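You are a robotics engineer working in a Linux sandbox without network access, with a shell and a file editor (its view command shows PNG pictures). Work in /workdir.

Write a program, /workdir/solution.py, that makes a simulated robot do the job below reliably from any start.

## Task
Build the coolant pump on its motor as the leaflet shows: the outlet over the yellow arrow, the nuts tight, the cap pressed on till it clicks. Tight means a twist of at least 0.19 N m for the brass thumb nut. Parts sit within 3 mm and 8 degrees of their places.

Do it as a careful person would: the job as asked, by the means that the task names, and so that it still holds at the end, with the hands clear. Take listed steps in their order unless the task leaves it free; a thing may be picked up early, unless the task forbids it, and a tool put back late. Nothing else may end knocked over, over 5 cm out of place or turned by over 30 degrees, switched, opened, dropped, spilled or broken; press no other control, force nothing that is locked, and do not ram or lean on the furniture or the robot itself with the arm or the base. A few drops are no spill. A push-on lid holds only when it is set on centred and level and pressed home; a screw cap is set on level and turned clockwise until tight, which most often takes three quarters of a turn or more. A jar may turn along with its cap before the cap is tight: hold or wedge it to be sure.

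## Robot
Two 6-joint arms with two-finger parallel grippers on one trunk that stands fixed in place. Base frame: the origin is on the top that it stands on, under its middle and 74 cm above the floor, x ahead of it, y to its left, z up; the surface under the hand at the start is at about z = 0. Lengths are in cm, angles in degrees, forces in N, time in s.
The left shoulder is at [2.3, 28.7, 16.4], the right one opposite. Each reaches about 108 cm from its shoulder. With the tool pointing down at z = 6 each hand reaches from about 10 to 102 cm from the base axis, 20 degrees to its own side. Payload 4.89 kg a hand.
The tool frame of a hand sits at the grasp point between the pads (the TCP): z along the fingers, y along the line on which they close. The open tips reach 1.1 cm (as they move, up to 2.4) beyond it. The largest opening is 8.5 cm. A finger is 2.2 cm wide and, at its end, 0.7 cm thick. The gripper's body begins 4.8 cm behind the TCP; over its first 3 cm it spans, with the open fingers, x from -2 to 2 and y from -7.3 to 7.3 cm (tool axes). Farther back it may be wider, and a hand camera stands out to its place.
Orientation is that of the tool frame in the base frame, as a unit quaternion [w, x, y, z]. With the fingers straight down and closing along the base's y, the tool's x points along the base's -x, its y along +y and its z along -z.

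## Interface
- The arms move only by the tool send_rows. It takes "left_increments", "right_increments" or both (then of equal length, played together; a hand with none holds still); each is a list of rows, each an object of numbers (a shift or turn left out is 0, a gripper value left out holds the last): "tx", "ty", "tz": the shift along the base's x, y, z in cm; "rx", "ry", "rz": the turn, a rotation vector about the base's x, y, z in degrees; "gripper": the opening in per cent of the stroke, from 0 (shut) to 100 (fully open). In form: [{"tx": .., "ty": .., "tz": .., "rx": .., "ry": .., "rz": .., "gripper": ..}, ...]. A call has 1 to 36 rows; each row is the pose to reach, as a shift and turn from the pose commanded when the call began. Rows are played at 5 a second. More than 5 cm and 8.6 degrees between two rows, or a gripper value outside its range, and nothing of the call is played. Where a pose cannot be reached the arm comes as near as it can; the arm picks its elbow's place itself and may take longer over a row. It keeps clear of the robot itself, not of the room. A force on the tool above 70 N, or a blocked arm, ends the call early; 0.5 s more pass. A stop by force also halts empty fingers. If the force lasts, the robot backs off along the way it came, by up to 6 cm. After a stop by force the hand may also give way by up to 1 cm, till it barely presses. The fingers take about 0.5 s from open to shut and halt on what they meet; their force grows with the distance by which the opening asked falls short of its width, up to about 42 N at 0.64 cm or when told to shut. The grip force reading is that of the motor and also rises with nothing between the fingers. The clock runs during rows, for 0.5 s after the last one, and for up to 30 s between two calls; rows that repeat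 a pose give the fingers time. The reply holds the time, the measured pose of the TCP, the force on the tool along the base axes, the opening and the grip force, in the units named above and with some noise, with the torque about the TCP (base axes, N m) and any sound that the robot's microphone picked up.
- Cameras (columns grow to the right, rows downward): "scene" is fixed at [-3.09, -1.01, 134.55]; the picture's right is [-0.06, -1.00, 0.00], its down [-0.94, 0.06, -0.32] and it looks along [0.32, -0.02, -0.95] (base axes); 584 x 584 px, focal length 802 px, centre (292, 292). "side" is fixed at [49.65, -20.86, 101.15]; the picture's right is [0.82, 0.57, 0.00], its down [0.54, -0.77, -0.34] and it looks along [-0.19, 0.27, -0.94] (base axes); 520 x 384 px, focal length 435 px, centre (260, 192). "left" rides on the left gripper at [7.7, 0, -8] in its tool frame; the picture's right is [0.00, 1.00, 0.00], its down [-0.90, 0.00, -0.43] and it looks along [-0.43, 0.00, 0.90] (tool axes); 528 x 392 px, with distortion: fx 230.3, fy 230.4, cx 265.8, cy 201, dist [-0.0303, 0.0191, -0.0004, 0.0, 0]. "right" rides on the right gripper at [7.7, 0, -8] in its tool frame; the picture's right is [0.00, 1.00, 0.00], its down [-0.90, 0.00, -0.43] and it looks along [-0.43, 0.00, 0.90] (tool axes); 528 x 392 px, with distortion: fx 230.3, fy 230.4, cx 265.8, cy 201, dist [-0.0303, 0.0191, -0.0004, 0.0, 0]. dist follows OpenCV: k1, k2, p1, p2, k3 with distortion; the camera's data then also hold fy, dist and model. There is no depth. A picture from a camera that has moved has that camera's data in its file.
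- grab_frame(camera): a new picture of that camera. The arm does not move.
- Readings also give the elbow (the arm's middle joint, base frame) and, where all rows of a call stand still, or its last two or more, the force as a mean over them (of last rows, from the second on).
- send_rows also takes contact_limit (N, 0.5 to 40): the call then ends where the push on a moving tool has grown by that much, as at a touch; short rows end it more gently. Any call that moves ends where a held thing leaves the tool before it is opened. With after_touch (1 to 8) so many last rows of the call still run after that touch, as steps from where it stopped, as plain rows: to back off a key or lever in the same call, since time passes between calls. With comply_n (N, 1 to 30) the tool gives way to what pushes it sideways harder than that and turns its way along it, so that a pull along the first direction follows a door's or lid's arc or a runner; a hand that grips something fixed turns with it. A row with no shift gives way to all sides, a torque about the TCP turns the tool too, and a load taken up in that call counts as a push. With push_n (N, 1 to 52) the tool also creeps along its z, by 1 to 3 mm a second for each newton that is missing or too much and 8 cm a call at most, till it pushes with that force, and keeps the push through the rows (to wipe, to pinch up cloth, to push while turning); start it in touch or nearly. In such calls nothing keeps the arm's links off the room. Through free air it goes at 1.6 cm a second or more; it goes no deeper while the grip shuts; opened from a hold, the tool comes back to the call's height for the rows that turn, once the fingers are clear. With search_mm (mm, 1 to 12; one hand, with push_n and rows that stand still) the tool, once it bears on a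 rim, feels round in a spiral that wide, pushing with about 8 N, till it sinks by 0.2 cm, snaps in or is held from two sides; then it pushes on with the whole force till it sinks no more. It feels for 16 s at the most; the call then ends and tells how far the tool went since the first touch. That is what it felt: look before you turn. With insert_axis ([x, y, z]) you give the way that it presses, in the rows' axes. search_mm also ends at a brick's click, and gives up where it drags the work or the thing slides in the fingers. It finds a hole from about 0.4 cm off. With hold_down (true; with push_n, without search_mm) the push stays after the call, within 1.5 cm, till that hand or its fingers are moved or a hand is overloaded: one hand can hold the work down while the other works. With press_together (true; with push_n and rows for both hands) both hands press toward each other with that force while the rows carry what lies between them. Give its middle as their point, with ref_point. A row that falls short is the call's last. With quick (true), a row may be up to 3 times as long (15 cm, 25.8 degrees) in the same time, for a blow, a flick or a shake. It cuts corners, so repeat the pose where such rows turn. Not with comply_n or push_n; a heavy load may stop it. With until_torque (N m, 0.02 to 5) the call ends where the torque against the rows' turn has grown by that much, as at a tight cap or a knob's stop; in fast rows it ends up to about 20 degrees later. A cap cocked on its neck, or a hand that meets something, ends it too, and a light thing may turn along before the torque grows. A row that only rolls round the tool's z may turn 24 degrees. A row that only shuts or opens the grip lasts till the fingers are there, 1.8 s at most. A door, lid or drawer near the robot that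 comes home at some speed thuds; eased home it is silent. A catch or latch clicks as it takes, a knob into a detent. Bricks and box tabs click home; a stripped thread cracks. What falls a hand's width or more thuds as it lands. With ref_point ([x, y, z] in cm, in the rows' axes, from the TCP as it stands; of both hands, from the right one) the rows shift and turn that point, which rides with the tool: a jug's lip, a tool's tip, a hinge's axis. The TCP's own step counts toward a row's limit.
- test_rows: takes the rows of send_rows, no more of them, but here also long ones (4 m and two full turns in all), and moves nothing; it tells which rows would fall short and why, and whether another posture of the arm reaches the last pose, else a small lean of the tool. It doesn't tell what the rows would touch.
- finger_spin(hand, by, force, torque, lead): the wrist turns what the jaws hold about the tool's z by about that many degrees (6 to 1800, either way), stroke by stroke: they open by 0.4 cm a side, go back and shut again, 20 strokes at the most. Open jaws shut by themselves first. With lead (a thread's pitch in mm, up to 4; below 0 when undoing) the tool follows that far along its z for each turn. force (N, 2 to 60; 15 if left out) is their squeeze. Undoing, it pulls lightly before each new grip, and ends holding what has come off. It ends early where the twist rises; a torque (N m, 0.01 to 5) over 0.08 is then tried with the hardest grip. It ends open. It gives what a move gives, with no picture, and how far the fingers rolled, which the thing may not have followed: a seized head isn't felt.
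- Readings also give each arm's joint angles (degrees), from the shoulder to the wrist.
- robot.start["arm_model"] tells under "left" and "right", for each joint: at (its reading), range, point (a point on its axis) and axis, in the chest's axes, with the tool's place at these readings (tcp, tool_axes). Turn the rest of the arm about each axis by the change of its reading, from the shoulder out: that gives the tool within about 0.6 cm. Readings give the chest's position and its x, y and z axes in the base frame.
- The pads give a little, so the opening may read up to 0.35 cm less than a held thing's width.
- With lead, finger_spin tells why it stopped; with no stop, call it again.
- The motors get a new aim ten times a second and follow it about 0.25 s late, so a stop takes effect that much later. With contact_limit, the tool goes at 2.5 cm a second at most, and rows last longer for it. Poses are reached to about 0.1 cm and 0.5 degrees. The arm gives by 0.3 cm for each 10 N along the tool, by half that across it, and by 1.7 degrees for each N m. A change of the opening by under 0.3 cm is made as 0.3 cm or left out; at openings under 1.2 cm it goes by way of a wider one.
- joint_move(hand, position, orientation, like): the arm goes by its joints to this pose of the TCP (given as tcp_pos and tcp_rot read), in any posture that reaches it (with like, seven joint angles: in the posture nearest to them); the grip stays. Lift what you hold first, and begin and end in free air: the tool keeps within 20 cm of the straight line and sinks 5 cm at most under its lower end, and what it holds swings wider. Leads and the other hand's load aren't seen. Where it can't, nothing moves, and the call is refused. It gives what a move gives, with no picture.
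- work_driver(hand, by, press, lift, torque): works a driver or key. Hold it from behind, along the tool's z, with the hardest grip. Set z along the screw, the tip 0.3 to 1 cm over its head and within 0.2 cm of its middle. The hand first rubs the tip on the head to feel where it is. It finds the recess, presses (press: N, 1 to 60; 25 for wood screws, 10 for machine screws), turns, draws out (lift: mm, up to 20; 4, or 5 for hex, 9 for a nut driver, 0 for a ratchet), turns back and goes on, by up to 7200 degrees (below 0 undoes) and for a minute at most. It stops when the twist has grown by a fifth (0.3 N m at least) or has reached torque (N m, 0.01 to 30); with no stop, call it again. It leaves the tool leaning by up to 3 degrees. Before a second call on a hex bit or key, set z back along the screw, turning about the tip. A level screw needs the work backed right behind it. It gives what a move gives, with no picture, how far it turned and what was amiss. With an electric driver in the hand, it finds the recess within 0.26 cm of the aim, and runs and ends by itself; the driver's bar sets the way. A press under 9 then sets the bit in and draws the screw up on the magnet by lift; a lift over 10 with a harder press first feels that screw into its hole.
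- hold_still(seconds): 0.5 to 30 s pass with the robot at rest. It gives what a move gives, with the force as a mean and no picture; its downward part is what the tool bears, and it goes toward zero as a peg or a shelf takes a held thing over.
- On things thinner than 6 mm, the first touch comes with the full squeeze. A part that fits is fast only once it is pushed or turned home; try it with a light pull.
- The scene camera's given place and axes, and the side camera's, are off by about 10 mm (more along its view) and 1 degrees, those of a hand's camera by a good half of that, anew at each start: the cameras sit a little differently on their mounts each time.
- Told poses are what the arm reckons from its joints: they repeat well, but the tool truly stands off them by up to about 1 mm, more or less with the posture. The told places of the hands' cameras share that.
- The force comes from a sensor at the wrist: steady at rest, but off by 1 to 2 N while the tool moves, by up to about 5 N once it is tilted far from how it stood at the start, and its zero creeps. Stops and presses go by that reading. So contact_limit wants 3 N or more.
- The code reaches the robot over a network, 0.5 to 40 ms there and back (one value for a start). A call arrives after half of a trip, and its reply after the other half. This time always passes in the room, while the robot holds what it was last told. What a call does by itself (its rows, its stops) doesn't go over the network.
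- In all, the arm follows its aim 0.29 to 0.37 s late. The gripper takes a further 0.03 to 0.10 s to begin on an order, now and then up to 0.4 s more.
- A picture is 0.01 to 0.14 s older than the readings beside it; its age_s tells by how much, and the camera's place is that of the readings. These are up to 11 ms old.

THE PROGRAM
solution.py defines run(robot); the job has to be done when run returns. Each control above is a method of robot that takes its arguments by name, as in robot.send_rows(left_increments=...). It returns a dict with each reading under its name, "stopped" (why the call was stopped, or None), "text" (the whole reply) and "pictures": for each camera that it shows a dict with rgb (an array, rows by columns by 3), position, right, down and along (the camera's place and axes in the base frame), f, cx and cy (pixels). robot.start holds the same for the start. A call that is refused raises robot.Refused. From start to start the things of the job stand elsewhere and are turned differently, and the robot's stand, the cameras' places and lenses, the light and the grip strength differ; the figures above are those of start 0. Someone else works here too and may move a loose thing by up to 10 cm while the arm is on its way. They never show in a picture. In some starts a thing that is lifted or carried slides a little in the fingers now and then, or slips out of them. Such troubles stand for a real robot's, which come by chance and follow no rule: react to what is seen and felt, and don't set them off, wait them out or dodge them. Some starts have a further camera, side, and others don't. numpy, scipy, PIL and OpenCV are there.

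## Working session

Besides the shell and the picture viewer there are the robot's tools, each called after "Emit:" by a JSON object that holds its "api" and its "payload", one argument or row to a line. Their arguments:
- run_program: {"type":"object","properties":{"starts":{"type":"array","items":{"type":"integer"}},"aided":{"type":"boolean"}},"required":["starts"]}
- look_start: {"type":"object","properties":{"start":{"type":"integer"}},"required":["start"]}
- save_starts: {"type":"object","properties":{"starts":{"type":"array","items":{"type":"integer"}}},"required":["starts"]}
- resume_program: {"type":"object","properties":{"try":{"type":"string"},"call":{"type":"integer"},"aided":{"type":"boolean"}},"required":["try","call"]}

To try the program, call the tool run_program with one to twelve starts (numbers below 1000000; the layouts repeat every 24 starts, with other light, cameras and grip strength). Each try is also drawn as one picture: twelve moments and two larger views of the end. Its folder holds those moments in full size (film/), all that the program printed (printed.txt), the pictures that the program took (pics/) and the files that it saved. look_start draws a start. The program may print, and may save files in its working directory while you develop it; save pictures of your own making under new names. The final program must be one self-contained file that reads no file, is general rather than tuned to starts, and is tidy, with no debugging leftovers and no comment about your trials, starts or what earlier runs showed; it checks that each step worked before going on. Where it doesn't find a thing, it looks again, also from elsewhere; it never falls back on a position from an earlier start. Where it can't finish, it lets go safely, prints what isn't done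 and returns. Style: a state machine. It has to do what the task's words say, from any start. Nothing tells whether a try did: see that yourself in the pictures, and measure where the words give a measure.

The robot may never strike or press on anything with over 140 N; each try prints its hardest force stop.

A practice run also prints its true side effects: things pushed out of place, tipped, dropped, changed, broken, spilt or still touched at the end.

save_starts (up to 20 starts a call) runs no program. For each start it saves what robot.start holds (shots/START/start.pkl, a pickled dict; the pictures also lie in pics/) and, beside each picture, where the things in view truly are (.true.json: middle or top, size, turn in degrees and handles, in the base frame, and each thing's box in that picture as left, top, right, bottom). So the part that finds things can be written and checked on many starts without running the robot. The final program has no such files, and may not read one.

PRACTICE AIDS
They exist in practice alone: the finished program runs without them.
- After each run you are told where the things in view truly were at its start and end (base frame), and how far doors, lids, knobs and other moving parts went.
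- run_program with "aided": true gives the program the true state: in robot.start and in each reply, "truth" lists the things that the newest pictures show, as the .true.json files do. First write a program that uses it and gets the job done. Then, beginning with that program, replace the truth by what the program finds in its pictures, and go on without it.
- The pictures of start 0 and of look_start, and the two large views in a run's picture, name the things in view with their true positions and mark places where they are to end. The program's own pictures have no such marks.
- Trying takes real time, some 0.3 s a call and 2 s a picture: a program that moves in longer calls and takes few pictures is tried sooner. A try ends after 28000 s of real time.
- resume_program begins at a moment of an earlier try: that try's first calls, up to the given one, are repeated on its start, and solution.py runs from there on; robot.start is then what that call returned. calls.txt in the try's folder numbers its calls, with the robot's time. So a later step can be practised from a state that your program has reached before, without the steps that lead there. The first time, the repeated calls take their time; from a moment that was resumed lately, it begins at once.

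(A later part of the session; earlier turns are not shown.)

```bash
cd /workdir; ls; wc -l src/*.py; cat src/g_job.py
```

```text
dev
pics
runs
shots
solution.py
src
start0
tmp
  207 src/a_geometry.py
  286 src/b_motion.py
  215 src/c_pictures.py
  203 src/d_shapes.py
  206 src/e_finding.py
  239 src/f_table.py
  692 src/g_job.py
 2048 total


# ---------------------------------------------------------------- the job

def over_floor(pos, rot, width, floor):
    """A tool pose, raised as far as is needed to keep the finger tips off a floor."""
    lowest = floor + 0.1 + 1.1 * abs(rot[2, 0]) - finger_reach(width) * rot[2, 2]
    return at_height(pos, max(pos[2], lowest)), rot


def in_hand(thing, pose):
    """A thing in the frame of the tool that grips it; a round one shares the tool's y."""
    held = thing.seen_from(*pose)
    if thing.shape.round:
        held.rot = held.rot @ turn('z', heading(held.rot[1]) - 90)
    return held


def repeats(tried, hand, pos, rot):
    """How many of the grips that were tried are much like this one."""
    return sum(who is hand and norm(where - pos) < 3 and norm(between(how, rot)) < 30
               for who, where, how in tried)


class Job:
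    """The state machine. Each state is a method that returns the next one."""
    OUTLOOKS = ((30, 9, 0), (30, 9, 65), (24, 14, 120), (24, 14, -70), (14, 13, -165))
    HOVER = 20.             # height of a part's foot as it comes over the pump
    KNURL = 2.              # from the TCP to the middle of a nut that is being turned
    PATIENCE, MOST_STATES = 8, 300

    def __init__(self, robot):
        self.cell = Cell(robot)
        self.table = Table(self.cell)
        self.hand = self.cell.hands[0]
        self.part = self.held = self.source = self.holder = self.anchor = None
        self.calibrated, self.poor_holds = set(), []
        self.surveys = self.setbacks = self.slips = 0

    def run(self):
        state = self.survey
        state = vars(self).pop('first', state)  # DEV
        for _ in range(self.MOST_STATES):
            try:
                state = state()
            except Setback as setback:
                print(f'Setback: {setback}.')
                self.setbacks += 1
                state = self.recover
            if not state:
                return
            if self.setbacks > self.PATIENCE:
                break
        self.give_up()

    # ------------------------------------------------------------ helpers

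    def use(self, hand):
        """Makes room for a hand by parking the other."""
        hand.other.park()
        self.hand = hand

    def room(self, hand, poses, width, ignore=()):
        """Least clearance of a hand in some poses while the other is parked."""
        joints = [hand.arm.solve(*pose) for pose in poses]
        if any(posture is None for posture in joints):
            return -np.inf
        return self.cell.clearance(hand, np.array(joints), width, ignore, hand.other.parked()).min()

    def roll_needed(self, hand, pose):
        return abs(hand.arm.solve(*pose)[5] - hand.joints[5])

    def sight_pump(self, screens=(), view=None):
        """Measures the pump from where the hand is."""
        view = view or self.hand.look()
        if not self.table.measure(self.table.pump, view, 4, screens):
            raise Setback('the pump is not where it was')
        return view

    def views_from(self, poses, width=STROKE):
        """Yields the views from those of the poses that the hand can get to."""
        for pose in poses:
            if self.hand.reaches(pose, 1.5):
                with suppress(NoWay):
                    self.hand.travel(*pose, width=None if self.hand.shut else width)
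                    yield self.hand.look()

    def come_over_pump(self, width, yaws=range(0, 360, 30)):
        """Brings a hand upright over the pump, the one at work if it can."""
        poses = [(at_height(self.table.pump.pos, self.HOVER + 4), pointing(yaw)) for yaw in yaws]
        for hand in (self.hand, self.hand.other):
            clear = [pose for pose in poses if self.room(
                hand, [pose, (pose[0] - 4 * UP, pose[1])], width, ('pump',)) > 0]
            if clear:
                self.use(hand)
                return hand.travel(*min(clear, key=lambda pose: self.roll_needed(hand, pose)), width)
        raise Setback('no hand gets over the pump')

    def refine_camera(self):
        """Corrects the camera's mount on close views of the pump from all round."""
        pump = self.table.pump
        poses = [(pump.pos + (23.5 + 4 * (k % 2)) * UP, pointing(pump.yaw + 72 * k)) for k in range(5)]
        views = [self.sight_pump(view=view) for view in self.views_from(poses, 5)]
        if views:
            fit([pump], views, mount_freedom=np.array([0.1, 0.1, 0.15, 0.15, 0.15, 0.15]))
        self.calibrated.add(self.hand)

    def withdraw(self):
        """Lifts the hand clear of the table and of the pump."""
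        hand, pump = self.hand, self.table.pump
        near = pump and norm((hand.aim[0] - pump.pos)[:2]) < 9
        if hand.aim[0][2] < (self.HOVER + 3 if near else 10):
            hand.line(at_height(hand.aim[0], self.HOVER + 3.2 if near else 10.5), step=2)

    def release(self, stage):
        """Opens the fingers a little and leaves the part."""
        hand, part = self.hand, self.part
        hand.load, self.held, part.stage = hand.load[:0], None, stage
        hand.set_width(max(hand.width + 0.8, 1.3))
        self.withdraw()

    def advance(self, part, stage):
        part.stage, self.setbacks = stage, 0
        self.table.pump.shape = self.table.pump_shape()
        self.table.update()

    # ------------------------------------------------------------ finding and choosing

    def survey(self):
        """Looks over the whole table with both hands, from other places each time."""
        shift, veer = polar(6 * bool(self.surveys), 180 + 100 * self.surveys), 35 * self.surveys
        self.surveys += 1
        if not self.table.sheet:
            for hand in self.cell.hands:
                hand.line(at_height(hand.aim[0], max(hand.aim[0][2], 40)))
        worker, views = self.hand, []
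        for hand in self.cell.hands:
            self.use(hand)
            views += self.views_from([(np.array([x, hand.side * y, 40.]) + shift,
                                       pointing(hand.side * yaw + veer))
                                      for x, y, yaw in self.OUTLOOKS])
        if self.held:
            self.use(worker)
        self.table.survey(views)
        for part in self.table.wanted():
            part.doubtful, part.misses = True, []
        if self.table.missing():
            raise Setback(f'not found: {", ".join(self.table.missing())}')
        return self.choose

    def outlooks(self, hand, point, distances):
        """For each of four sides, the nearest pose from which a hand can look at a point."""
        poses = []
        for yaw in heading(-hand.aim[1][:, 0]) + 35 * self.setbacks + np.arange(0, 360, 90):
            rots = [pointing(yaw, pitch) for pitch in (0, -30, 30)]
            side = ((at_height(point, 0) - away * rot[:, 2], rot) for away in distances for rot in rots)
            poses += itertools.islice((pose for pose in side if self.room(hand, [pose], STROKE) > 1.6), 1)
        return poses

    def search(self):
        """Looks round the place where the hand is for things that have moved."""
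        centre = at_height(self.hand.aim[0], 0)
        views = list(self.views_from(self.outlooks(self.hand, centre, (28, 35))))
        if views:
            self.table.review(views, centre)
        return self.choose

    def examine(self):
        """Looks closely, from all round, at a part that may have fallen over."""
        part = self.part
        poses = {hand: self.outlooks(hand, part.thing.middle, (11, 18, 25)) for hand in self.cell.hands}
        self.use(max(poses, key=lambda hand: 1.2 * (hand is self.hand) + sum(
            -11 * rot[2, 2] ** 3 / pos[2] for pos, rot in poses[hand])))
        views = list(self.views_from(poses[self.hand]))
        if not views or not self.table.identify(part, views):
            self.table.dismiss(part)
            raise Setback(f'the {part.name} is not made out')
        return self.choose

    def choose(self):
        table = self.table
        if table.missing():
            return self.survey
        self.part = part = next((part for part in table.parts if part.stage < FITTED),
                                table.parts[-1])
        least = min(nut.stage for nut in table.nuts)
        if part.shape is STRAINER and least < FAST:
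            return self.run_down if least < SNUG else self.tighten
        if part.stage == LOOSE:
            return self.examine if part.doubtful else (
                self.set_out if part.thing.tilt > 20 else self.pick)
        return {HELD: self.place, PLACED: self.check, FITTED: self.press_cap,
                FAST: self.finish}[part.stage]

    # ------------------------------------------------------------ taking and placing

    def grips(self, part):
        """Widths and tool poses that take a part which stands upright, or nearly so."""
        thing, floor = part.thing, self.table.floor(part.thing)
        yaws = (0, 180) if part.shape is SEAL and part.home else range(0, 360, 15)
        sides = (-2.63, 2.63) if part.shape is SEAL else (0,)
        for pitch, yaw, side in itertools.product(range(-48, 49, 12), yaws, sides):
            rot = thing.rot @ pointing(yaw, pitch)
            pos = thing.point(polar(side, yaw + 90, part.tip)) - finger_reach(part.width) * rot[:, 2]
            yield part.width, over_floor(pos, rot, part.width, floor)

    def placings(self, hand, part, held):
        """Tool poses that hold a part at its release, with their clearance."""
        pump = self.table.pump
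        for yaw in (0,) if part.shape is FRONT else range(0, 360, 15):
            pos, rot = held.tool_for(pump.point(at_height(part.seat, part.release)),
                                     turn('z', pump.yaw + yaw))
            above = pos + (self.HOVER - part.release) * UP, rot
            yield self.room(hand, [(pos, rot), above], part.width + 1, ('pump',)), (pos, rot)

    def rate_grips(self, part, grips):
        """Merit, hand, width and pose for those of some grips that a hand can make."""
        ignore = ('finger tips', part.name, self.table.floor(part.thing) and 'board',
                  part.home and 'holders')
        screens, options = POST + self.cell.solids['pump'], []
        for hand, (width, (pos, rot)) in itertools.product(self.cell.hands, grips):
            room = self.room(hand, [(pos, rot), (pos + 6 * UP, rot)], width + 1.4, ignore)
            if room > -1.5:
                room = min(room, self.room(hand, [(pos, rot)], width, ignore))
                eyes = [pos + rot @ hand.mount.place + rise * UP for rise in (0, 6)]
                hidden = np.mean([np.any([solid.hides(part.thing.hull(), eye) for solid in screens], 0)
                                  for eye in eyes])
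                merit = ((min(room, 2) if room > 0 else 8 * room - 12) - (180 - slant(rot)) / 15
                         - 4 * hidden - 6 * repeats(part.tried, hand, pos, rot)
                         + 0.5 * (hand is self.hand) - self.roll_needed(hand, (pos, rot)) / 1000)
                options.append((merit, hand, width, (pos, rot)))
        return sorted(options, key=lambda option: -option[0])

    def pick(self):
        """Takes a part with the best grip that can also put it in its place."""
        part = self.part
        for _, hand, width, pose in self.rate_grips(part, self.grips(part)):
            if any(room > 0.2 for room, _ in self.placings(hand, part, in_hand(part.thing, pose))):
                self.take(hand, width, *pose)
                part.stage = HELD
                return self.place
        return self.set_out

    def take(self, hand, width, pos, rot):
        """Grips the part with the tool at this pose, corrected by what it sees, and lifts it."""
        part, table = self.part, self.table
        offset, opening, floor = pos - part.thing.middle, width + 1.4, table.floor(part.thing)
        part.tried.append((hand, pos, rot))
        self.use(hand)
        if hand not in self.calibrated:
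            self.refine_camera()
        hand.travel(at_height(pos, max(10.5, pos[2] + 4.5)), rot, opening)
        view, part.doubtful = hand.look(), True
        if part.home and table.measure(table.board, view):
            table.place_board_parts()
        if not table.measure(part.thing, view, 0 if part.home else 2.5):
            raise Setback(f'the {part.name} is not where it was')
        pos = part.thing.middle + offset
        hand.line(at_height(pos, hand.aim[0][2]))
        hand.line(pos, step=0.5, contact_limit=8)
        if hand.pose[0][2] > pos[2] + 0.3:
            raise Setback(f'the fingers met something at the {part.name}')
        if not table.measure(part.thing, hand.look()) and part.thing.tilt < 20:
            raise Setback(f'the {part.name} is not between the fingers')
        if norm(part.thing.middle + offset - hand.pose[0]) > 0.08:
            hand.settle(part.thing.middle + offset)
        if pos[2] < over_floor(pos - UP, rot, width, floor)[0][2] + 0.02:
            hand.lower(pos[2] - 0.4, 4)
            hand.line(hand.pose[0] + (finger_reach(width) - finger_reach(opening) + 0.05) * UP)
        hand.set_width(0)
        if abs(hand.width - width) > 0.2:
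            if not part.home:
                table.dismiss(part)
            raise Setback(f'the {part.name} is not gripped as planned')
        self.held = in_hand(part.thing, hand.pose)
        aside = self.held.waist[1]
        self.held.pos[1] += np.sign(aside) * 2.535 * (part.shape is SEAL) - aside
        part.thing, part.home, self.source = None, None, hand.aim
        table.update()
        hand.load = np.array([[*self.held.middle, np.hypot(part.shape.radius, part.shape.height / 2)]])
        hand.rise(5, step=1.5)

    def sight_load(self, view):
        """Measures how the part lies in the fingers."""
        thing = self.held.carried(view.tcp, view.rot)
        share, = fit([thing], [view], np.array([0.2, 0.2, 0.02, 1, 1, 2]))
        if share < 0.22 and (share < 0.1 or colour_match(thing, view) < 0.6):
            raise Setback(f'the {self.part.name} is not in the fingers')
        self.held = thing.seen_from(view.tcp, view.rot)

    def place(self):
        part, hand, pump = self.part, self.hand, self.table.pump
        self.sight_load(hand.look())
        load, hand.load = hand.load, hand.load[:0]
        _, (pos, rot) = max(self.placings(hand, part, self.held), key=lambda option: (
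            min(option[0], 1) - (option[0] > 0 and self.roll_needed(hand, option[1]) / 2000)))
        hand.load = load
        yaw = self.held.carried(pos, rot).yaw - pump.yaw

        def tool_at(z):
            return self.held.tool_for(pump.point(at_height(part.seat, z)), turn('z', pump.yaw + yaw))

        hand.travel(*tool_at(self.HOVER))
        self.cell.clicked = False
        for z in (part.entry + 0.8, part.entry + 0.4):
< truncated lines 323-393 >
...    """Widths and tool poses that take a fallen part across its waist, or by its ends."""
        thing, floor, height = part.thing, self.table.floor(part.thing), part.shape.height
        yaws = range(0, 360, 15) if thing.tilt > 173 else [heading(-thing.rot[:, 2])]
        holds = [(part.width, thing.waist + shift * thing.rot[:, 2], yaw) for yaw in yaws
                 for shift in ((0, 1.7, -1.7) if part.shape is SPINDLE else (0,))]
        if abs(thing.tilt - 90) < 25:
            holds.append((height, thing.middle, yaws[0] + 90))
        for (width, point, yaw), pitch, flip in itertools.product(
                holds, (45, 35, 22, 0, -22, -45), (0, 180)):
            rot = pointing(yaw, pitch) @ turn('z', flip)
            pos = point - (finger_reach(width) - 0.2 - 0.07 * width) * rot[:, 2]
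            if pitch:
                lack = over_floor(pos, rot, width, floor)[0][2] - pos[2]
                pos = pos + np.clip(lack / rot[2, 0], -0.85, 0.85) * rot[:, 0]
            yield width, over_floor(pos, rot, width, floor)

    def setting(self, thing, width, pose):
        """The least tilt at which a part so gripped can be put on the table.

        With it comes the pose of the tool that puts the part over the origin.
        """
        body = hand_balls(width)
        body = body[body[:, 3] > TIP_BALL]
        for tilt in (0, 90, -90):
            rest = resting(thing.shape, tilt)
            pos, rot = over_floor(*in_hand(thing, pose).tool_for(rest.pos, rest.rot), width, 0)
            clear = (pos[2] + body[:, :3] @ rot[2] - body[:, 3]).min() > 0.2
            if abs(tilt) < thing.tilt - 20 and slant(rot) > 120 and clear:
                return abs(tilt), (pos, rot)
        foot = at_height(thing.middle, thing.hull()[:, 2].min())
        return thing.tilt, over_floor(pose[0] - foot, pose[1], width, 0)

    def free_spots(self, near):
        """Places on the table, the freest and nearest first."""
        spots = corners(range(16, 53, 3), range(-33, 34, 3), (0,))
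        solids = POST + [solid for group in self.cell.solids.values() for solid in group]
        room = np.min([solid.distance(spots + 0.2 * UP) for solid in solids], 0)
        return spots[np.argsort(norm(spots - near, axis=1) / 8 - np.minimum(room, 10))]

    def set_out(self):
        """Moves a fallen or hemmed-in part into the open, turned toward upright if it can be."""
        part, thing = self.part, self.part.thing

        def worth(option):
            merit, _, width, pose = option
            tilt, (_, rot) = self.setting(thing, width, pose)
            return (merit - tilt / 8 - max(160 - slant(rot), 0) / 10 + pose[1][2, 0] / 2
                    - 2 * (width != part.width))

        options = self.rate_grips(part, self.grips(part) if thing.tilt < 20 else self.fallen_grips(part))
        if not options:
            self.table.dismiss(part)
            raise Setback(f'no hand can take the {part.name}')
        _, hand, width, pose = max(options, key=worth)
        self.take(hand, width, *pose)
        return self.set_down

    def set_down(self):
        """Puts the held part on a free spot of the table, to be gripped anew."""
        hand, width = self.hand, self.hand.width
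        tilt, (pos, rot) = self.setting(self.held.carried(*self.source), width, self.source)
        load, hand.load = hand.load, hand.load[:0]

        def room(pos, rot):
            """Clearance for putting the part down, and for the grip that will stand it up."""
            poses, down = [(pos, rot), (pos + 6 * UP, rot)], self.held.carried(pos, rot)
            if 20 < tilt < 173:
                poses.append((down.middle + 2 * UP, pointing(heading(-down.rot[:, 2]), 45)))
            return min(0.6, self.room(hand, poses, width + 1.4, ('finger tips',)))

        pose = max(((spot + turn('z', yaw) @ pos, turn('z', yaw) @ rot)
                    for spot in self.free_spots(self.source[0])[self.setbacks:][:60:4]
                    for yaw in range(0, 360, 30)),
                   key=lambda pose: room(*pose))
        hand.load = load
        return self.put_down(*pose)

    def put_down(self, pos, rot):
        hand = self.hand
        hand.travel(at_height(pos, max(10.5, pos[2] + 4.5)), rot)
        hand.line(pos + 1.5 * UP, step=2)
        hand.lower(pos[2] - 0.1, 4)
        self.part.thing = self.held.carried(*hand.pose)
        self.release(LOOSE)
        self.table.update()
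        return self.choose

    # ------------------------------------------------------------ nuts

    def nut_grip(self, nut, rot):
        return self.table.pump.point(at_height(nut.seat, 17.15)) - self.KNURL * rot[:, 2], rot

    def turning_room(self, hand, nut, other, turns=2, pitch=0, flip=0):
        """Tool orientations on a nut, 15 degrees apart clockwise, and their clearance."""
        rots = [pointing(-15 * k, pitch) @ turn('z', flip) for k in range(int(24 * turns))]
        postures = [hand.arm.solve(*self.nut_grip(nut, rot)) for rot in rots]
        reached = np.array([posture is not None for posture in postures])
        room = np.full(len(rots), -np.inf)
        if reached.any():
            room[reached] = self.cell.clearance(
                hand, np.array(list(itertools.compress(postures, reached))), 3.3,
                ('pump', 'stud of ' + nut.name), other)
        return rots, room

    def reach_nut(self, nut, rot):
        """Sets the open fingers round a nut on its stud."""
        hand = self.hand
        hand.travel(self.nut_grip(nut, rot)[0] + 4 * UP, rot, 3.3)
        self.sight_pump()
        pos, _ = self.nut_grip(nut, rot)
        hand.settle(pos + 2 * UP)
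        if hand.lower(pos[2]):
            raise Setback(f'the fingers met something at {nut.name}')

    def run_down(self):
        """Screws the nuts down in turn until each begins to bear."""
        loose = [nut for nut in self.table.nuts if nut.stage < SNUG]
        for limit, nut in itertools.product((5.2 * 360, 3 * 360), loose):
            options = []
            for hand in self.cell.hands:
                rots, room = self.turning_room(hand, nut, hand.other.parked())
                spans, _ = ndimage.label(room > 0.4)
                if spans.any():
                    span = np.array(rots)[spans == np.bincount(spans)[1:].argmax() + 1]
                    options.append((len(span) + 4 * (hand is self.hand), hand, span))
            if not options:
                raise Setback(f'no hand can turn {nut.name}')
            _, hand, span = max(options, key=lambda option: option[0])
            self.use(hand)
            self.reach_nut(nut, span[0])
            stroke = 15. * (len(span) - 1)
            for turned in np.arange(0, limit, stroke):
                if turned:
                    hand.send([{}] + hand.roll_rows(-stroke, lead=0.1), 3.3)
                    self.sight_pump()
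                    hand.settle(self.nut_grip(nut, span[0])[0])
                bears = hand.send([{}] + hand.roll_rows(stroke, lead=0.1), 0, until_torque=0.09)
                if abs(hand.width - nut.width) > 0.2:
                    raise Setback(f'{nut.name} is not between the fingers')
                if bears:
                    break
            hand.set_width(3.3)
            hand.rise(4)
            nut.seat[2] = 16.15
            self.table.pump.shape = self.table.pump_shape()
        for nut in loose:
            self.advance(nut, SNUG)
        return self.choose

    def holds(self, nut):
        """Ways to hold the pump, by another nut or by its inlet, while a nut is tightened.

        They end with one that leaves room to spare for this nut and for a further one.
        """
        pump = self.table.pump
        others = [other for other in self.table.nuts if other is not nut]
        for pitch, holder, anchor, yaw, flip in itertools.product(
                (55, 42, 25), (self.hand.other, self.hand), others + [None], range(0, 360, 20), (0, 180)):
            rot = pointing(yaw, pitch) @ turn('z', flip)
            pos = at_height(pump.point(anchor.seat) if anchor else pump.pos, 17.45) - 2 * rot[:, 2]
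            room = self.room(holder, [(pos, rot), (pos - 5 * rot[:, 2], rot)], 3.6,
                             ('pump', anchor and 'stud of ' + anchor.name))
            if room > 0:
                merit = min(2 * room, self.working_room(holder, (pos, rot), nut)[0], 1.5)
                serves_more = merit > 1 and any(self.working_room(holder, (pos, rot), other)[0] > 1
                                                for other in others if other is not anchor)
                merit += 0.3 * serves_more - repeats(self.poor_holds, holder, pos, rot)
                yield merit, holder, (pos, rot), anchor
                if merit > 1.75:
                    return

    def working_room(self, holder, pose, nut):
        """Clearance and first orientation of the best short stroke beside the holding hand."""
        options = []
        for pitch, flip in ((0, 0), (30, 0), (30, 180)):
            rots, room = self.turning_room(holder.other, nut, holder.arm.solve(*pose), 1.2, pitch, flip)
            room = np.lib.stride_tricks.sliding_window_view(room, 4).min(-1) - 0.3 * bool(pitch)
            options.append((room.max(), rots[room.argmax()]))
            if room.max() > 1:
                break
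        return max(options, key=lambda option: option[0])

    def take_hold(self, holder, pose):
        pump, (pos, rot) = self.table.pump, pose
        grip = pump.local(pos)
        self.use(holder)
        holder.travel(pos - 5 * rot[:, 2], rot, 3.6)
        self.sight_pump()
        holder.settle(pump.point(grip) - 3 * rot[:, 2])
        if holder.line(pump.point(grip), step=0.4, contact_limit=5):
            raise Setback('the holding hand met something')
        holder.set_width(0)
        if not 1.9 < holder.width < 2.7:
            raise Setback('the pump is not held')
        self.holder, self.hand = holder, holder.other

    def let_go_of_pump(self):
        holder, self.holder = self.holder, None
        if holder:
            holder.set_width(3.6)
            holder.line(holder.aim[0] - 5 * holder.aim[1][:, 2], step=2)
            self.use(holder)

    def hold_serves(self, nut):
        return bool(self.holder and nut is not self.anchor
                    and self.working_room(self.holder, self.holder.aim, nut)[0] > 1)

    def tighten(self):
        """Tightens the next nut while the other hand holds the pump.

        A nut that goes further down eases the others, so these are then tried again.
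        """
        nuts = self.table.nuts
        nut = min((nut for nut in nuts if nut.stage < FAST),
                  key=lambda nut: (nut.rounds, not self.hold_serves(nut)))
        poor_holds = list(self.poor_holds)
        if not self.hold_serves(nut):
            self.let_go_of_pump()
            merit, holder, pose, self.anchor = max(self.holds(nut), key=lambda hold: hold[0],
                                                   default=(-np.inf,) * 4)
            self.note('hold', nut.name, merit, self.anchor and self.anchor.name)  # DEV
            if merit < -0.8:
                self.poor_holds = []
                raise Setback(f'the pump cannot be held for {nut.name}')
            self.poor_holds.append((holder, *pose))
            self.take_hold(holder, pose)
        self.reach_nut(nut, self.working_room(self.holder, self.holder.aim, nut)[1])
        strokes, self.poor_holds = self.turn_tight(nut), poor_holds
        self.note('tight', nut.name, strokes, self.slips)  # DEV
        if (strokes > 1 or not nut.rounds) and nut.rounds < 3:
            for other in nuts:
                other.stage = SNUG
        nut.rounds += 1
        self.advance(nut, FAST)
        if all(nut.stage == FAST for nut in nuts):
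            self.let_go_of_pump()
        return self.choose

    def turn_tight(self, nut):
        """Turns till the twist is well over the 0.19 N m of a tight nut. Returns the strokes.

        Weak fingers slip over the knurl sooner, so less is asked of them.
        """
        hand = self.hand
        for stroke in range(1, 21):
            hand.set_width(0)
            if abs(hand.width - nut.width) > 0.2:
                raise Setback(f'{nut.name} is not between the fingers')
            twist = np.clip(0.0115 * hand.reading('grasp_force'), 0.22, 0.32) - 0.01 * self.slips
            if hand.send(hand.swing_rows(38, self.KNURL, 5), until_torque=max(twist, 0.205)):
                hand.send(hand.swing_rows(6, self.KNURL))
                hand.set_width(3.3)
                hand.rise(4)
                return stroke
            self.slips += stroke > 7
            hand.send([{}] + hand.swing_rows(-38, self.KNURL), 3.3)
        raise Setback(f'{nut.name} does not get tight')

    # ------------------------------------------------------------ the cap

    def press_cap(self):
        """Presses the cap with the shut fingers, harder and harder, till it clicks."""
        pump, cap = self.table.pump, self.part
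        self.come_over_pump(3)
        hand = self.hand
        self.sight_pump()
        top = cap.seat[2] + CAP.height + finger_reach(0)
        hand.set_width(0)
        hand.settle(at_height(pump.pos, top + 0.8))
        hand.lower(top + 0.1)
        for force in (12, 20, 30, 40, 50):
            hand.push(force)
            if self.cell.clicked:
                break
        hand.line(at_height(hand.aim[0], top + 3), step=1)
        if not self.cell.clicked:
            raise Setback('the cap did not click')
        self.advance(cap, FAST)
        return self.choose

    # ------------------------------------------------------------ setbacks and the end

    def recover(self):
        """Gets the hands clear, and then finds out how things stand."""
        hand, part, pump = self.hand, self.part, self.table.pump
        if self.held and hand.width < 0.25:
            over = pump and norm((hand.pose[0] - pump.pos)[:2]) < 6
            self.release(PLACED if over else LOOSE)
            if over:
                return self.check
        elif hand.shut and not self.held:
            hand.set_width(min(hand.width + 0.9, STROKE))
        self.withdraw()
        self.let_go_of_pump()
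        if self.held and (part.stage == LOOSE or self.setbacks % 3 == 0):
            return self.set_down
        return self.search if self.table.sheet else self.survey

    def give_up(self):
        with suppress(Setback):
            self.recover()
        with suppress(Setback):
            if self.held:
                self.put_down(*self.source)
        for part in self.table.parts:
            if part.stage < FITTED:
                print(f'Not done: the {part.name} is not fitted.')
            elif part.stage < FAST and part.shape in (NUT, CAP):
                print(f'Not done: the {part.name} is not made fast.')

    def finish(self):
        self.hand.rise(8)
        print('The pump is built.')


def run(robot):
    Job(robot).run()
```

```bash
cd /workdir; cat src/a_geometry.py src/b_motion.py
```

```text
"""Builds the coolant pump on its motor, in the order of the leaflet.

The hand cameras survey the table and are calibrated on those pictures. Every part is
measured again just before it is gripped, in the fingers, and where it has been put. One hand
holds the motor while the other tightens the nuts. Lengths are in cm, angles in degrees.
"""
import itertools
from contextlib import suppress
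from dataclasses import dataclass, field, replace
from functools import cached_property, reduce

import cv2
import numpy as np
from scipy import ndimage
from scipy.optimize import least_squares
from scipy.sparse.csgraph import dijkstra
from scipy.spatial import ConvexHull
from scipy.spatial.transform import Rotation


class Setback(Exception):
    """A step did not work; the state machine decides how to go on."""


class NoWay(Setback):
    """A move was not begun, because no clear way for it was found."""


# ---------------------------------------------------------------- geometry

UP = np.array([0., 0., 1.])
norm = np.linalg.norm


def turn(axis, angle):
    return Rotation.from_euler(axis, angle, degrees=True).as_matrix()


def spin(vector):
    return Rotation.from_rotvec(vector, degrees=True).as_matrix()


def between(start, end):
    """Rotation vector that takes one orientation to another."""
    return Rotation.from_matrix(end @ start.T).as_rotvec(degrees=True)


def polar(radius, angle, z=0.):
    return np.array([radius * np.cos(np.radians(angle)), radius * np.sin(np.radians(angle)), z])


def heading(vector):
    return np.degrees(np.arctan2(vector[1], vector[0]))


def at_height(point, z):
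    return np.array([point[0], point[1], z])


def pointing(yaw, pitch=0.):
    """Tool orientation: fingers down, pitched toward yaw, closing across that direction."""
    return turn('z', yaw) @ turn('y', -pitch) @ np.diag([-1., 1., -1.])


def slant(rot):
    """Angle between a frame's z and the vertical, from 0 to 180."""
    return np.degrees(np.arccos(np.clip(rot[2, 2], -1, 1)))


def corners(xs, ys, zs):
    return np.array(list(itertools.product(xs, ys, zs)), float)


def drum(centre, radius, low, high):
    return np.array([at_height(centre, z) + polar(radius * 1.02, a)
                     for a in range(0, 360, 24) for z in (low, high)])


class Solid:
    """Convex hull of some points, held as the planes that bound it."""
    BEVELS = np.array([d for d in itertools.product((-1., 0., 1.), repeat=3) if any(d)])

    def __init__(self, points):
        self.points = np.asarray(points, float)
        normals = np.vstack([ConvexHull(self.points).equations[:, :3], self.BEVELS])
        normals = np.unique((normals / norm(normals, axis=1, keepdims=True)).round(4), axis=0)
        self.normals, self.offsets = normals.T, (self.points @ normals.T).max(0)
        self.low, self.high = self.points.min(0), self.points.max(0)

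    def distance(self, points):
        """A lower bound of the distance of each point."""
        result = np.maximum(self.low - points, points - self.high).max(-1)
        near = result < 12
        result[near] = (points[near] @ self.normals - self.offsets).max(-1)
        return result

    def hides(self, points, eye):
        """Which points are inside it or behind it, seen from the eye."""
        start, end = points @ self.normals - self.offsets, eye @ self.normals - self.offsets
        share = start / np.where(start == end, 1e-9, start - end)
        enter = np.where(start > 0, np.where(end > 0, 2., share), 0.).max(-1)
        leave = np.where((end > 0) & (start <= 0), share, 1.).min(-1)
        return enter < leave


# ---------------------------------------------------------------- the robot's shape

STROKE, TIP_BALL = 8.5, 0.7
POST = [Solid(drum((0, 0), 5.3, 0, 5.2)),
        Solid(corners((-6, 7.9), (-2.6, 2.6), (7.3, 10.2))),
        Solid(drum((-9, 0), 3.6, 7.3, 11.5)),
        Solid(np.vstack([corners((-3, 2.6), (-2, 2), (5,)), corners((-24, -17), (-2, 2), (110,))]))]


def finger_reach(width):
    """How far the finger tips stand beyond the TCP at an opening."""
    return np.sqrt(5.7 ** 2 - (width / 2 - 0.6) ** 2) - 3.27


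def hand_balls(width):
    """Gripper and camera as balls (x, y, z, radius) in the tool frame."""
    tip, half = finger_reach(width), width / 2
    balls = [(0, 0, -6.8, 2.6), (0, 0, -11, 4.1), (0, 0, -15, 4.1), (0, 0, -19.5, 4.3),
             (8.3, 0, -9.5, 2.1), (-4, 0, -10.5, 2.6)]
    for side in (-1, 1):
        balls += [(x, side * (half + 0.4), tip - back, TIP_BALL) for x in (-0.55, 0.55)
                  for back in (0.65, 2)]
        balls += [(0, side * (half + 1.1), tip - 3.9, 1.5), (0, side * (half + 2.6), tip - 5.6, 1.7),
                  (0, side * (4.9 + 0.1 * width), -7.5, 1.7)]
    return np.array(balls, float)


class Arm:
    """Kinematics of one arm in its elbow-up posture; side is +1 for left, -1 for right."""
    LOW = np.array([-160, -85, 12, -55, 15, -168])
    HIGH = np.array([160, 105, 158, 260, 165, 168])

    def __init__(self, side, base):
        self.side, self.base = side, base

    def chain(self, joints):
        """Link points, TCP and tool axes for rows of joint angles."""
        j1, j2, j3, j4, j5, j6 = np.radians(np.atleast_2d(joints)).T[..., None]
        out = np.hstack([np.cos(j1), -self.side * np.sin(j1), 0 * j1])
        across = self.side * np.cross(out, UP)

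        def slope(angle):
            return np.sin(angle) * out + np.cos(angle) * UP

        bend = j2 + j3 - j4 + np.pi / 2
        shoulder = self.base + 13.8 * across
        elbow = shoulder + 42.5 * slope(j2)
        wrist1 = elbow - 13.1 * across + 39.2 * slope(j2 + j3)
        wrist2 = wrist1 + 12.7 * across
        wrist3 = wrist2 + 10 * slope(bend)
        z = np.cos(j5) * across + np.sin(j5) * slope(bend + np.pi / 2)
        x = -np.cos(j6) * slope(bend) + self.side * np.sin(j6) * np.cross(z, slope(bend))
        links = [(self.base + 0 * out, shoulder + 1.5 * across, 6.2, 3), (shoulder, elbow, 5.6, 9),
                 (elbow + 1.5 * across, elbow - 11 * across, 6., 3),
                 (elbow - 13.1 * across, wrist1, 4.5, 9), (wrist1 - 2 * across, wrist2, 4.5, 4),
                 (wrist2 - 2 * slope(bend), wrist3, 4.4, 3), (wrist3 - 2 * z, wrist3, 4.4, 1)]
        return links, wrist3 + 24.2 * z, np.stack([x, np.cross(z, x), z], -1)

    def pose(self, joints):
        _, pos, rot = self.chain(joints)
        return pos[0], rot[0]

    def solve(self, pos, rot):
        """Joint angles for a pose of the TCP, or None."""
        z = rot[:, 2]
        wrist = pos - 24.2 * z - self.base
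        if norm(wrist[:2]) < 16.5:
            return None
        yaw = np.arctan2(wrist[1], wrist[0]) + self.side * np.arcsin(13.4 / norm(wrist[:2]))
        out = np.array([np.cos(yaw), np.sin(yaw), 0])
        bend = np.arctan2(-z[2], z @ out)
        link = np.sin(bend) * out + np.cos(bend) * UP
        reach, rise = (wrist - 10 * link) @ out, (wrist - 10 * link)[2]
        cosine = (reach ** 2 + rise ** 2 - 42.5 ** 2 - 39.2 ** 2) / (2 * 42.5 * 39.2)
        if abs(cosine) > 1:
            return None
        j3 = np.arccos(cosine)
        j2 = np.arctan2(reach, rise) - np.arctan2(39.2 * np.sin(j3), 42.5 + 39.2 * cosine)
        j5 = np.arccos(np.clip(self.side * np.cross(out, UP) @ z, -1, 1))
        j6 = np.arctan2(self.side * np.cross(link, rot[:, 0]) @ z, -link @ rot[:, 0])
        joints = np.degrees([-self.side * yaw, j2, j3, j2 + j3 - bend + np.pi / 2, j5, j6])
        return joints if np.all((joints >= self.LOW) & (joints <= self.HIGH)) else None

    def balls(self, joints, tool):
        """Centres and radii of the balls that cover the arm, from the shoulder to the tool."""
        links, pos, rot = self.chain(joints)
        centres = [a[:, None] + (b - a)[:, None] * np.linspace(0, 1, n)[:, None]
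                   for a, b, _, n in links]
        centres.append(pos[:, None] + tool[:, :3] @ rot.transpose(0, 2, 1))
        radii = [np.full(n, radius) for _, _, radius, n in links] + [tool[:, 3]]
        return np.concatenate(centres, 1), np.concatenate(radii)


SHOULDER, UPPER_ARM, FOREARM = slice(0, 1), slice(0, 12), slice(15, 22)
WRIST, HAND = slice(24, None), slice(32, None)


def gaps(centres, radii, others, other_radii):
    """Least gap between two sets of balls, for each posture."""
    squares = ((centres ** 2).sum(-1)[..., None] + (others ** 2).sum(-1)[:, None]
               - 2 * centres @ others.transpose(0, 2, 1))
    return (np.sqrt(np.maximum(squares, 0)) - radii[:, None] - other_radii).min((1, 2))


# ---------------------------------------------------------------- motion

class Hand:
    """One arm with its gripper and camera; keeps track of the pose that was commanded."""
    PARKED = np.array([90., -12., 35., 23., 90., 0.])
    KEYS = ('tx', 'ty', 'tz', 'rx', 'ry', 'rz')
    GIVE = 0.03             # how far the arm yields along the tool for each newton

    def __init__(self, cell, name, side):
        self.cell, self.name, self.side = cell, name, side
        start = cell.reply
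        base = np.add(start['chest position'], start['arm_model'][name]['point'][0])
        self.arm = Arm(side, base)
        self.column = np.array([[at_height(base, 3), at_height(base, 10)]]), np.array([7.6, 6.4])
        self.aim = self.pose
        self.shut = False
        self.load = np.zeros((0, 4))
        self.mount = Mount(start['pictures'][name], *self.pose)

    def reading(self, key):
        return np.array(self.cell.reply[f'{self.name}_{key}'], float)

    @property
    def pose(self):
        return self.reading('tcp_pos'), Rotation.from_quat(
            np.roll(self.reading('tcp_rot'), -1)).as_matrix()

    @property
    def joints(self):
        return np.delete(self.reading('joint angles'), 2)

    @property
    def width(self):
        return float(self.reading('gripper_width'))

    @property
    def other(self):
        return next(hand for hand in self.cell.hands if hand is not self)

    def balls(self, joints=None, width=None):
        tool = np.vstack([hand_balls(self.width if width is None else width), self.load])
        return self.arm.balls(self.joints if joints is None else joints, tool)

    def rows(self, poses):
        """Poses as rows, with turns that run on past half a circle."""
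        rows, last = [], np.zeros(3)
        for pos, rot in poses:
            twist = between(self.aim[1], rot)
            other_way = twist * (1 - 360 / max(norm(twist), 1e-9))
            last = min(twist, other_way, key=lambda vector: norm(vector - last))
            rows.append(dict(zip(self.KEYS, np.r_[pos - self.aim[0], last].tolist())))
        return rows

    def send(self, rows, width=None, **options):
        """Plays rows. Returns whether a touch or twist that was asked for ended them."""
        if width is not None:
            rows[0]['gripper'] = float(np.clip(100 * width / STROKE, 0, 100))
        pos, rot = self.aim
        shift, twist = np.reshape([rows[-1].get(key, 0.) for key in self.KEYS], (2, 3))
        reply = self.cell.call('send_rows', **{self.name + '_increments': rows}, **options)
        stopped = reply['stopped'] or ''
        self.shut = self.shut if width is None else width == 0
        self.aim = pos + shift, spin(twist) @ rot
        if 'torque' in stopped:
            self.cell.call('hold_still', seconds=0.5)
        if "row's line" in stopped:
            self.aim = pos + shift * ((self.pose[0] - pos) @ shift) / (shift @ shift), self.aim[1]
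        elif stopped:
            self.aim = self.pose
        if stopped and 'asked' not in stopped:
            raise Setback(stopped)
        if norm(self.aim[0] - self.pose[0]) > 0.7 or norm(between(self.aim[1], self.pose[1])) > 3:
            self.aim = self.pose
            raise Setback(f'the {self.name} arm fell short')
        return bool(stopped)

    def play(self, poses, width=None):
        """Passes through poses that lie a row apart, in as few calls as may be."""
        while poses:
            turns = [norm(between(self.aim[1], rot)) for _, rot in poses[:36]]
            count = next((i for i, angle in enumerate(turns) if angle > 160), len(turns))
            self.send(self.rows(poses[:count]), width)
            poses, width = poses[count:], None

    def line(self, pos, rot=None, step=4., width=None, **options):
        """Moves the TCP along a straight line."""
        start, axes = self.aim
        twist = between(axes, axes if rot is None else rot)
        count = int(min(36, max(norm(pos - start) / step, norm(twist) / 8) + 1))
        poses = [(start + (pos - start) * t, spin(twist * t) @ axes)
                 for t in np.arange(1, count + 1) / count]
        return self.send(self.rows(poses), width, **options)

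    def rise(self, distance, step=3.):
        self.line(self.aim[0] + distance * UP, step=step)

    def settle(self, pos):
        """Goes to a point in free air and takes out what the arm misses it by."""
        self.line(pos, step=2.)
        for _ in range(2):
            miss = pos - self.pose[0]
            if norm(miss[:2]) < 0.035:
                break
            self.line(self.aim[0] + miss)

    def lower(self, z, limit=6.):
        """Descends gently to a height. Returns whether it touched something."""
        return self.line(at_height(self.aim[0], z), step=0.3, contact_limit=limit)

    def push(self, force):
        """Presses along the tool's z."""
        self.cell.call('send_rows', **{self.name + '_increments': [{}] * 5}, push_n=force)
        pos, rot = self.pose
        self.aim = pos - self.GIVE * (self.reading('ft_force') @ rot[:, 2]) * rot[:, 2], rot

    def set_width(self, width):
        self.send([{}], width)

    def roll_rows(self, angle, lead=0.):
        """Rows that roll the tool clockwise about its z and follow a thread's lead."""
        axis = self.aim[1][:, 2]
        return [dict(zip(self.KEYS, np.r_[axis * lead * part / 360, axis * part].tolist()))
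                for part in np.linspace(0, angle, int(abs(angle) // 23.5) + 2)[1:]]

    def swing_rows(self, angle, depth, step=8.):
        """Rows that turn the tool clockwise about the vertical through a point on its z."""
        pos, rot = self.aim
        turns = [turn('z', -part) for part in np.linspace(0, angle, int(abs(angle) // step) + 2)[1:]]
        return self.rows([(pos + depth * (rot - part @ rot)[:, 2], part @ rot) for part in turns])

    def roll_to(self, joint):
        """Rolls the tool until the last joint has this angle."""
        self.send(self.roll_rows(self.side * (self.joints[5] - joint)))

    def sweep(self, path):
        """Poses, a row apart, along a path of joint angles."""
        poses = []
        for start, end in zip(path, path[1:]):
            for count in itertools.count(int(np.abs(end - start).max() // 10 + 1)):
                _, pos, rot = self.arm.chain(np.linspace(start, end, count + 1))
                turns = Rotation.from_matrix(rot[1:] @ rot[:-1].transpose(0, 2, 1)).magnitude()
                if norm(np.diff(pos, axis=0), axis=1).max() < 4.5 and turns.max() < np.radians(8):
                    break
            poses += zip(pos[1:], rot[1:])
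        return poses

    def accepts(self, poses):
        """Whether the robot itself finds these poses in reach, one after the other."""
        picks = np.unique(np.linspace(0, len(poses) - 1, 30).round().astype(int))
        try:
            reply = self.cell.robot.test_rows(
                **{self.name + '_increments': self.rows([poses[i] for i in picks])})
        except self.cell.robot.Refused:
            return True
        return 'fall short' not in reply['text']

    def travel(self, pos, rot, width=None):
        """Goes to a pose by a way that keeps clear of everything that is known."""
        goal = self.arm.solve(pos, rot)
        if goal is None:
            raise NoWay(f'the {self.name} hand cannot reach {pos.round()}')
        widest = max(self.width, width or 0)
        rolled = np.r_[self.joints[:5], np.clip(goal[5] - goal[0] + self.joints[0], -165, 165)]
        if abs(rolled[5] - self.joints[5]) > 50 and self.cell.clearance(
                self, np.linspace(self.joints, rolled, 24)).min() > 2.5:
            self.roll_to(rolled[5])
        for path in itertools.islice(self.cell.routes(self, goal, widest), 5):
            poses = [self.pose] + self.sweep(path)[:-1] + [(pos, rot)]
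            if self.accepts(poses):
                return self.play(poses, width)
        raise NoWay(f'no clear way for the {self.name} hand to {pos.round()}')

    def parked(self):
        """The upright posture, with the shoulder turned away from the table."""
        joints = self.PARKED.copy()
        joints[5] = np.clip(self.joints[5] + joints[0] - self.joints[0], -150, 150)
        return joints

    def park(self):
        if np.abs(self.joints - self.PARKED)[:5].max() > 5:
            self.travel(*self.arm.pose(self.parked()))

    def reaches(self, pose, margin):
        joints = self.arm.solve(*pose)
        return joints is not None and self.cell.clearance(self, joints)[0] > margin

    def look(self):
        picture = self.cell.robot.grab_frame(camera=self.name)['pictures'][self.name]
        arms = [hand.balls() for hand in (self, self.other)]
        centres = np.vstack([arms[0][0][0, :HAND.start], arms[1][0][0],
                             self.column[0][0], self.other.column[0][0]])
        radii = np.r_[arms[0][1][:HAND.start], arms[1][1], self.column[1], self.other.column[1]]
        return View(picture, self.mount, self.pose[0], self.width, (centres, radii))


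class Cell:
    """The robot among the things on its table."""

    def __init__(self, robot):
        self.robot, self.reply = robot, robot.start
        self.hands = [Hand(self, 'left', 1), Hand(self, 'right', -1)]
        self.solids = {}
        self.clicked = False
        self.random = np.random.default_rng(0)

    def call(self, control, **arguments):
        try:
            self.reply = getattr(self.robot, control)(**arguments)
        except self.robot.Refused as refusal:
            raise Setback(str(refusal)) from None
        self.clicked |= any(sound in str(self.reply.get('heard')) for sound in ('snap', 'click'))
        return self.reply

    def clearance(self, hand, joints, width=None, ignore=(), other=None):
        """Least gap to anything for each posture; other is the other arm's posture.

        ignore names solids that do not count; 'finger tips' lets those come down on the table.
        """
        centres, radii = hand.balls(joints, width)
        wrist, tool = (centres[:, WRIST], radii[WRIST]), (centres[:, HAND], radii[HAND])
        least = [gaps(*wrist, centres[:, UPPER_ARM], radii[UPPER_ARM]) - 0.8,
                 gaps(*tool, centres[:, SHOULDER], radii[SHOULDER]) - 2.1,
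                 gaps(*tool, centres[:, FOREARM], radii[FOREARM]),
                 gaps(*wrist, *hand.column) - 0.8,
                 gaps(centres, radii, *hand.other.column) - 2.1,
                 gaps(centres, radii, *hand.other.balls(other)) - 1]
        counted = radii > TIP_BALL if 'finger tips' in ignore else radii > 0
        least.append((centres[..., 2] - radii)[:, counted].min(1))
        solids = POST + [solid for key, group in self.solids.items() if key not in ignore
                         for solid in group]
        least += [(solid.distance(centres) - radii).min(1) for solid in solids]
        return np.min(least, 0)

    def routes(self, hand, goal, width):
        """Yields clear paths of joint angles, the roomiest kind first."""
        start = hand.joints
        ends = np.array([start, goal])
        nodes = np.vstack([ends, self.waypoints(hand, start, goal)])
        room = self.clearance(hand, nodes, width)
        weights = np.array([1.2, 1.2, 0.8, 0.3, 0.6, 0.6])

        def needed(joints, margin):
            apart = norm((joints[:, None] - ends)[..., :5], axis=-1)
            return np.minimum(margin, (room[:2] - 0.25 + 0.06 * apart).min(1))

        for margin in (3., 1.5, 0.5, -0.3):
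            cost = norm((nodes[:, None] - nodes) * weights, axis=-1) + 5
            tight = room < needed(nodes, margin)
            cost[tight], cost[:, tight] = np.inf, np.inf
            clear = set()
            for _ in range(150):
                _, before = dijkstra(cost, indices=0, return_predecessors=True)
                if before[1] < 0:
                    break
                order = [1]
                while order[0]:
                    order.insert(0, before[order[0]])
                for a, b in zip(order, order[1:]):
                    if (a, b) not in clear:
                        count = int(np.abs(nodes[a] - nodes[b]).max() / 1.5) + 2
                        joints = np.linspace(nodes[a], nodes[b], count)
                        if (self.clearance(hand, joints, width) < needed(joints, margin)).any():
                            break
                        clear.add((a, b))
                else:
                    yield nodes[order]
                cost[a, b] = np.inf

    def waypoints(self, hand, start, goal):
        """Postures above and behind both ends of a move, and some scattered between them."""
        nodes = []
        for joints, twin in ((start, goal), (goal, start)):
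            pos, rot = hand.arm.pose(joints)
            for shift in (5 * UP, 12 * UP, 22 * UP, -8 * rot[:, 2], 10 * UP - 12 * rot[:, 2]):
                raised = hand.arm.solve(pos + shift, rot)
                if raised is not None:
                    nodes += [raised, np.r_[raised[:5], twin[5]]]
        for _ in range(70):
            joints = start + (goal - start) * self.random.uniform(0, 1, 1)
            stray = self.random.normal([0, -8, -15], [22, 18, 22])
            joints += np.r_[stray, stray[1] + stray[2], 0, self.random.normal(0, 25)]
            if np.all((joints > Arm.LOW) & (joints < Arm.HIGH)):
                nodes.append(joints)
        return np.array(nodes).reshape(-1, 6)
```

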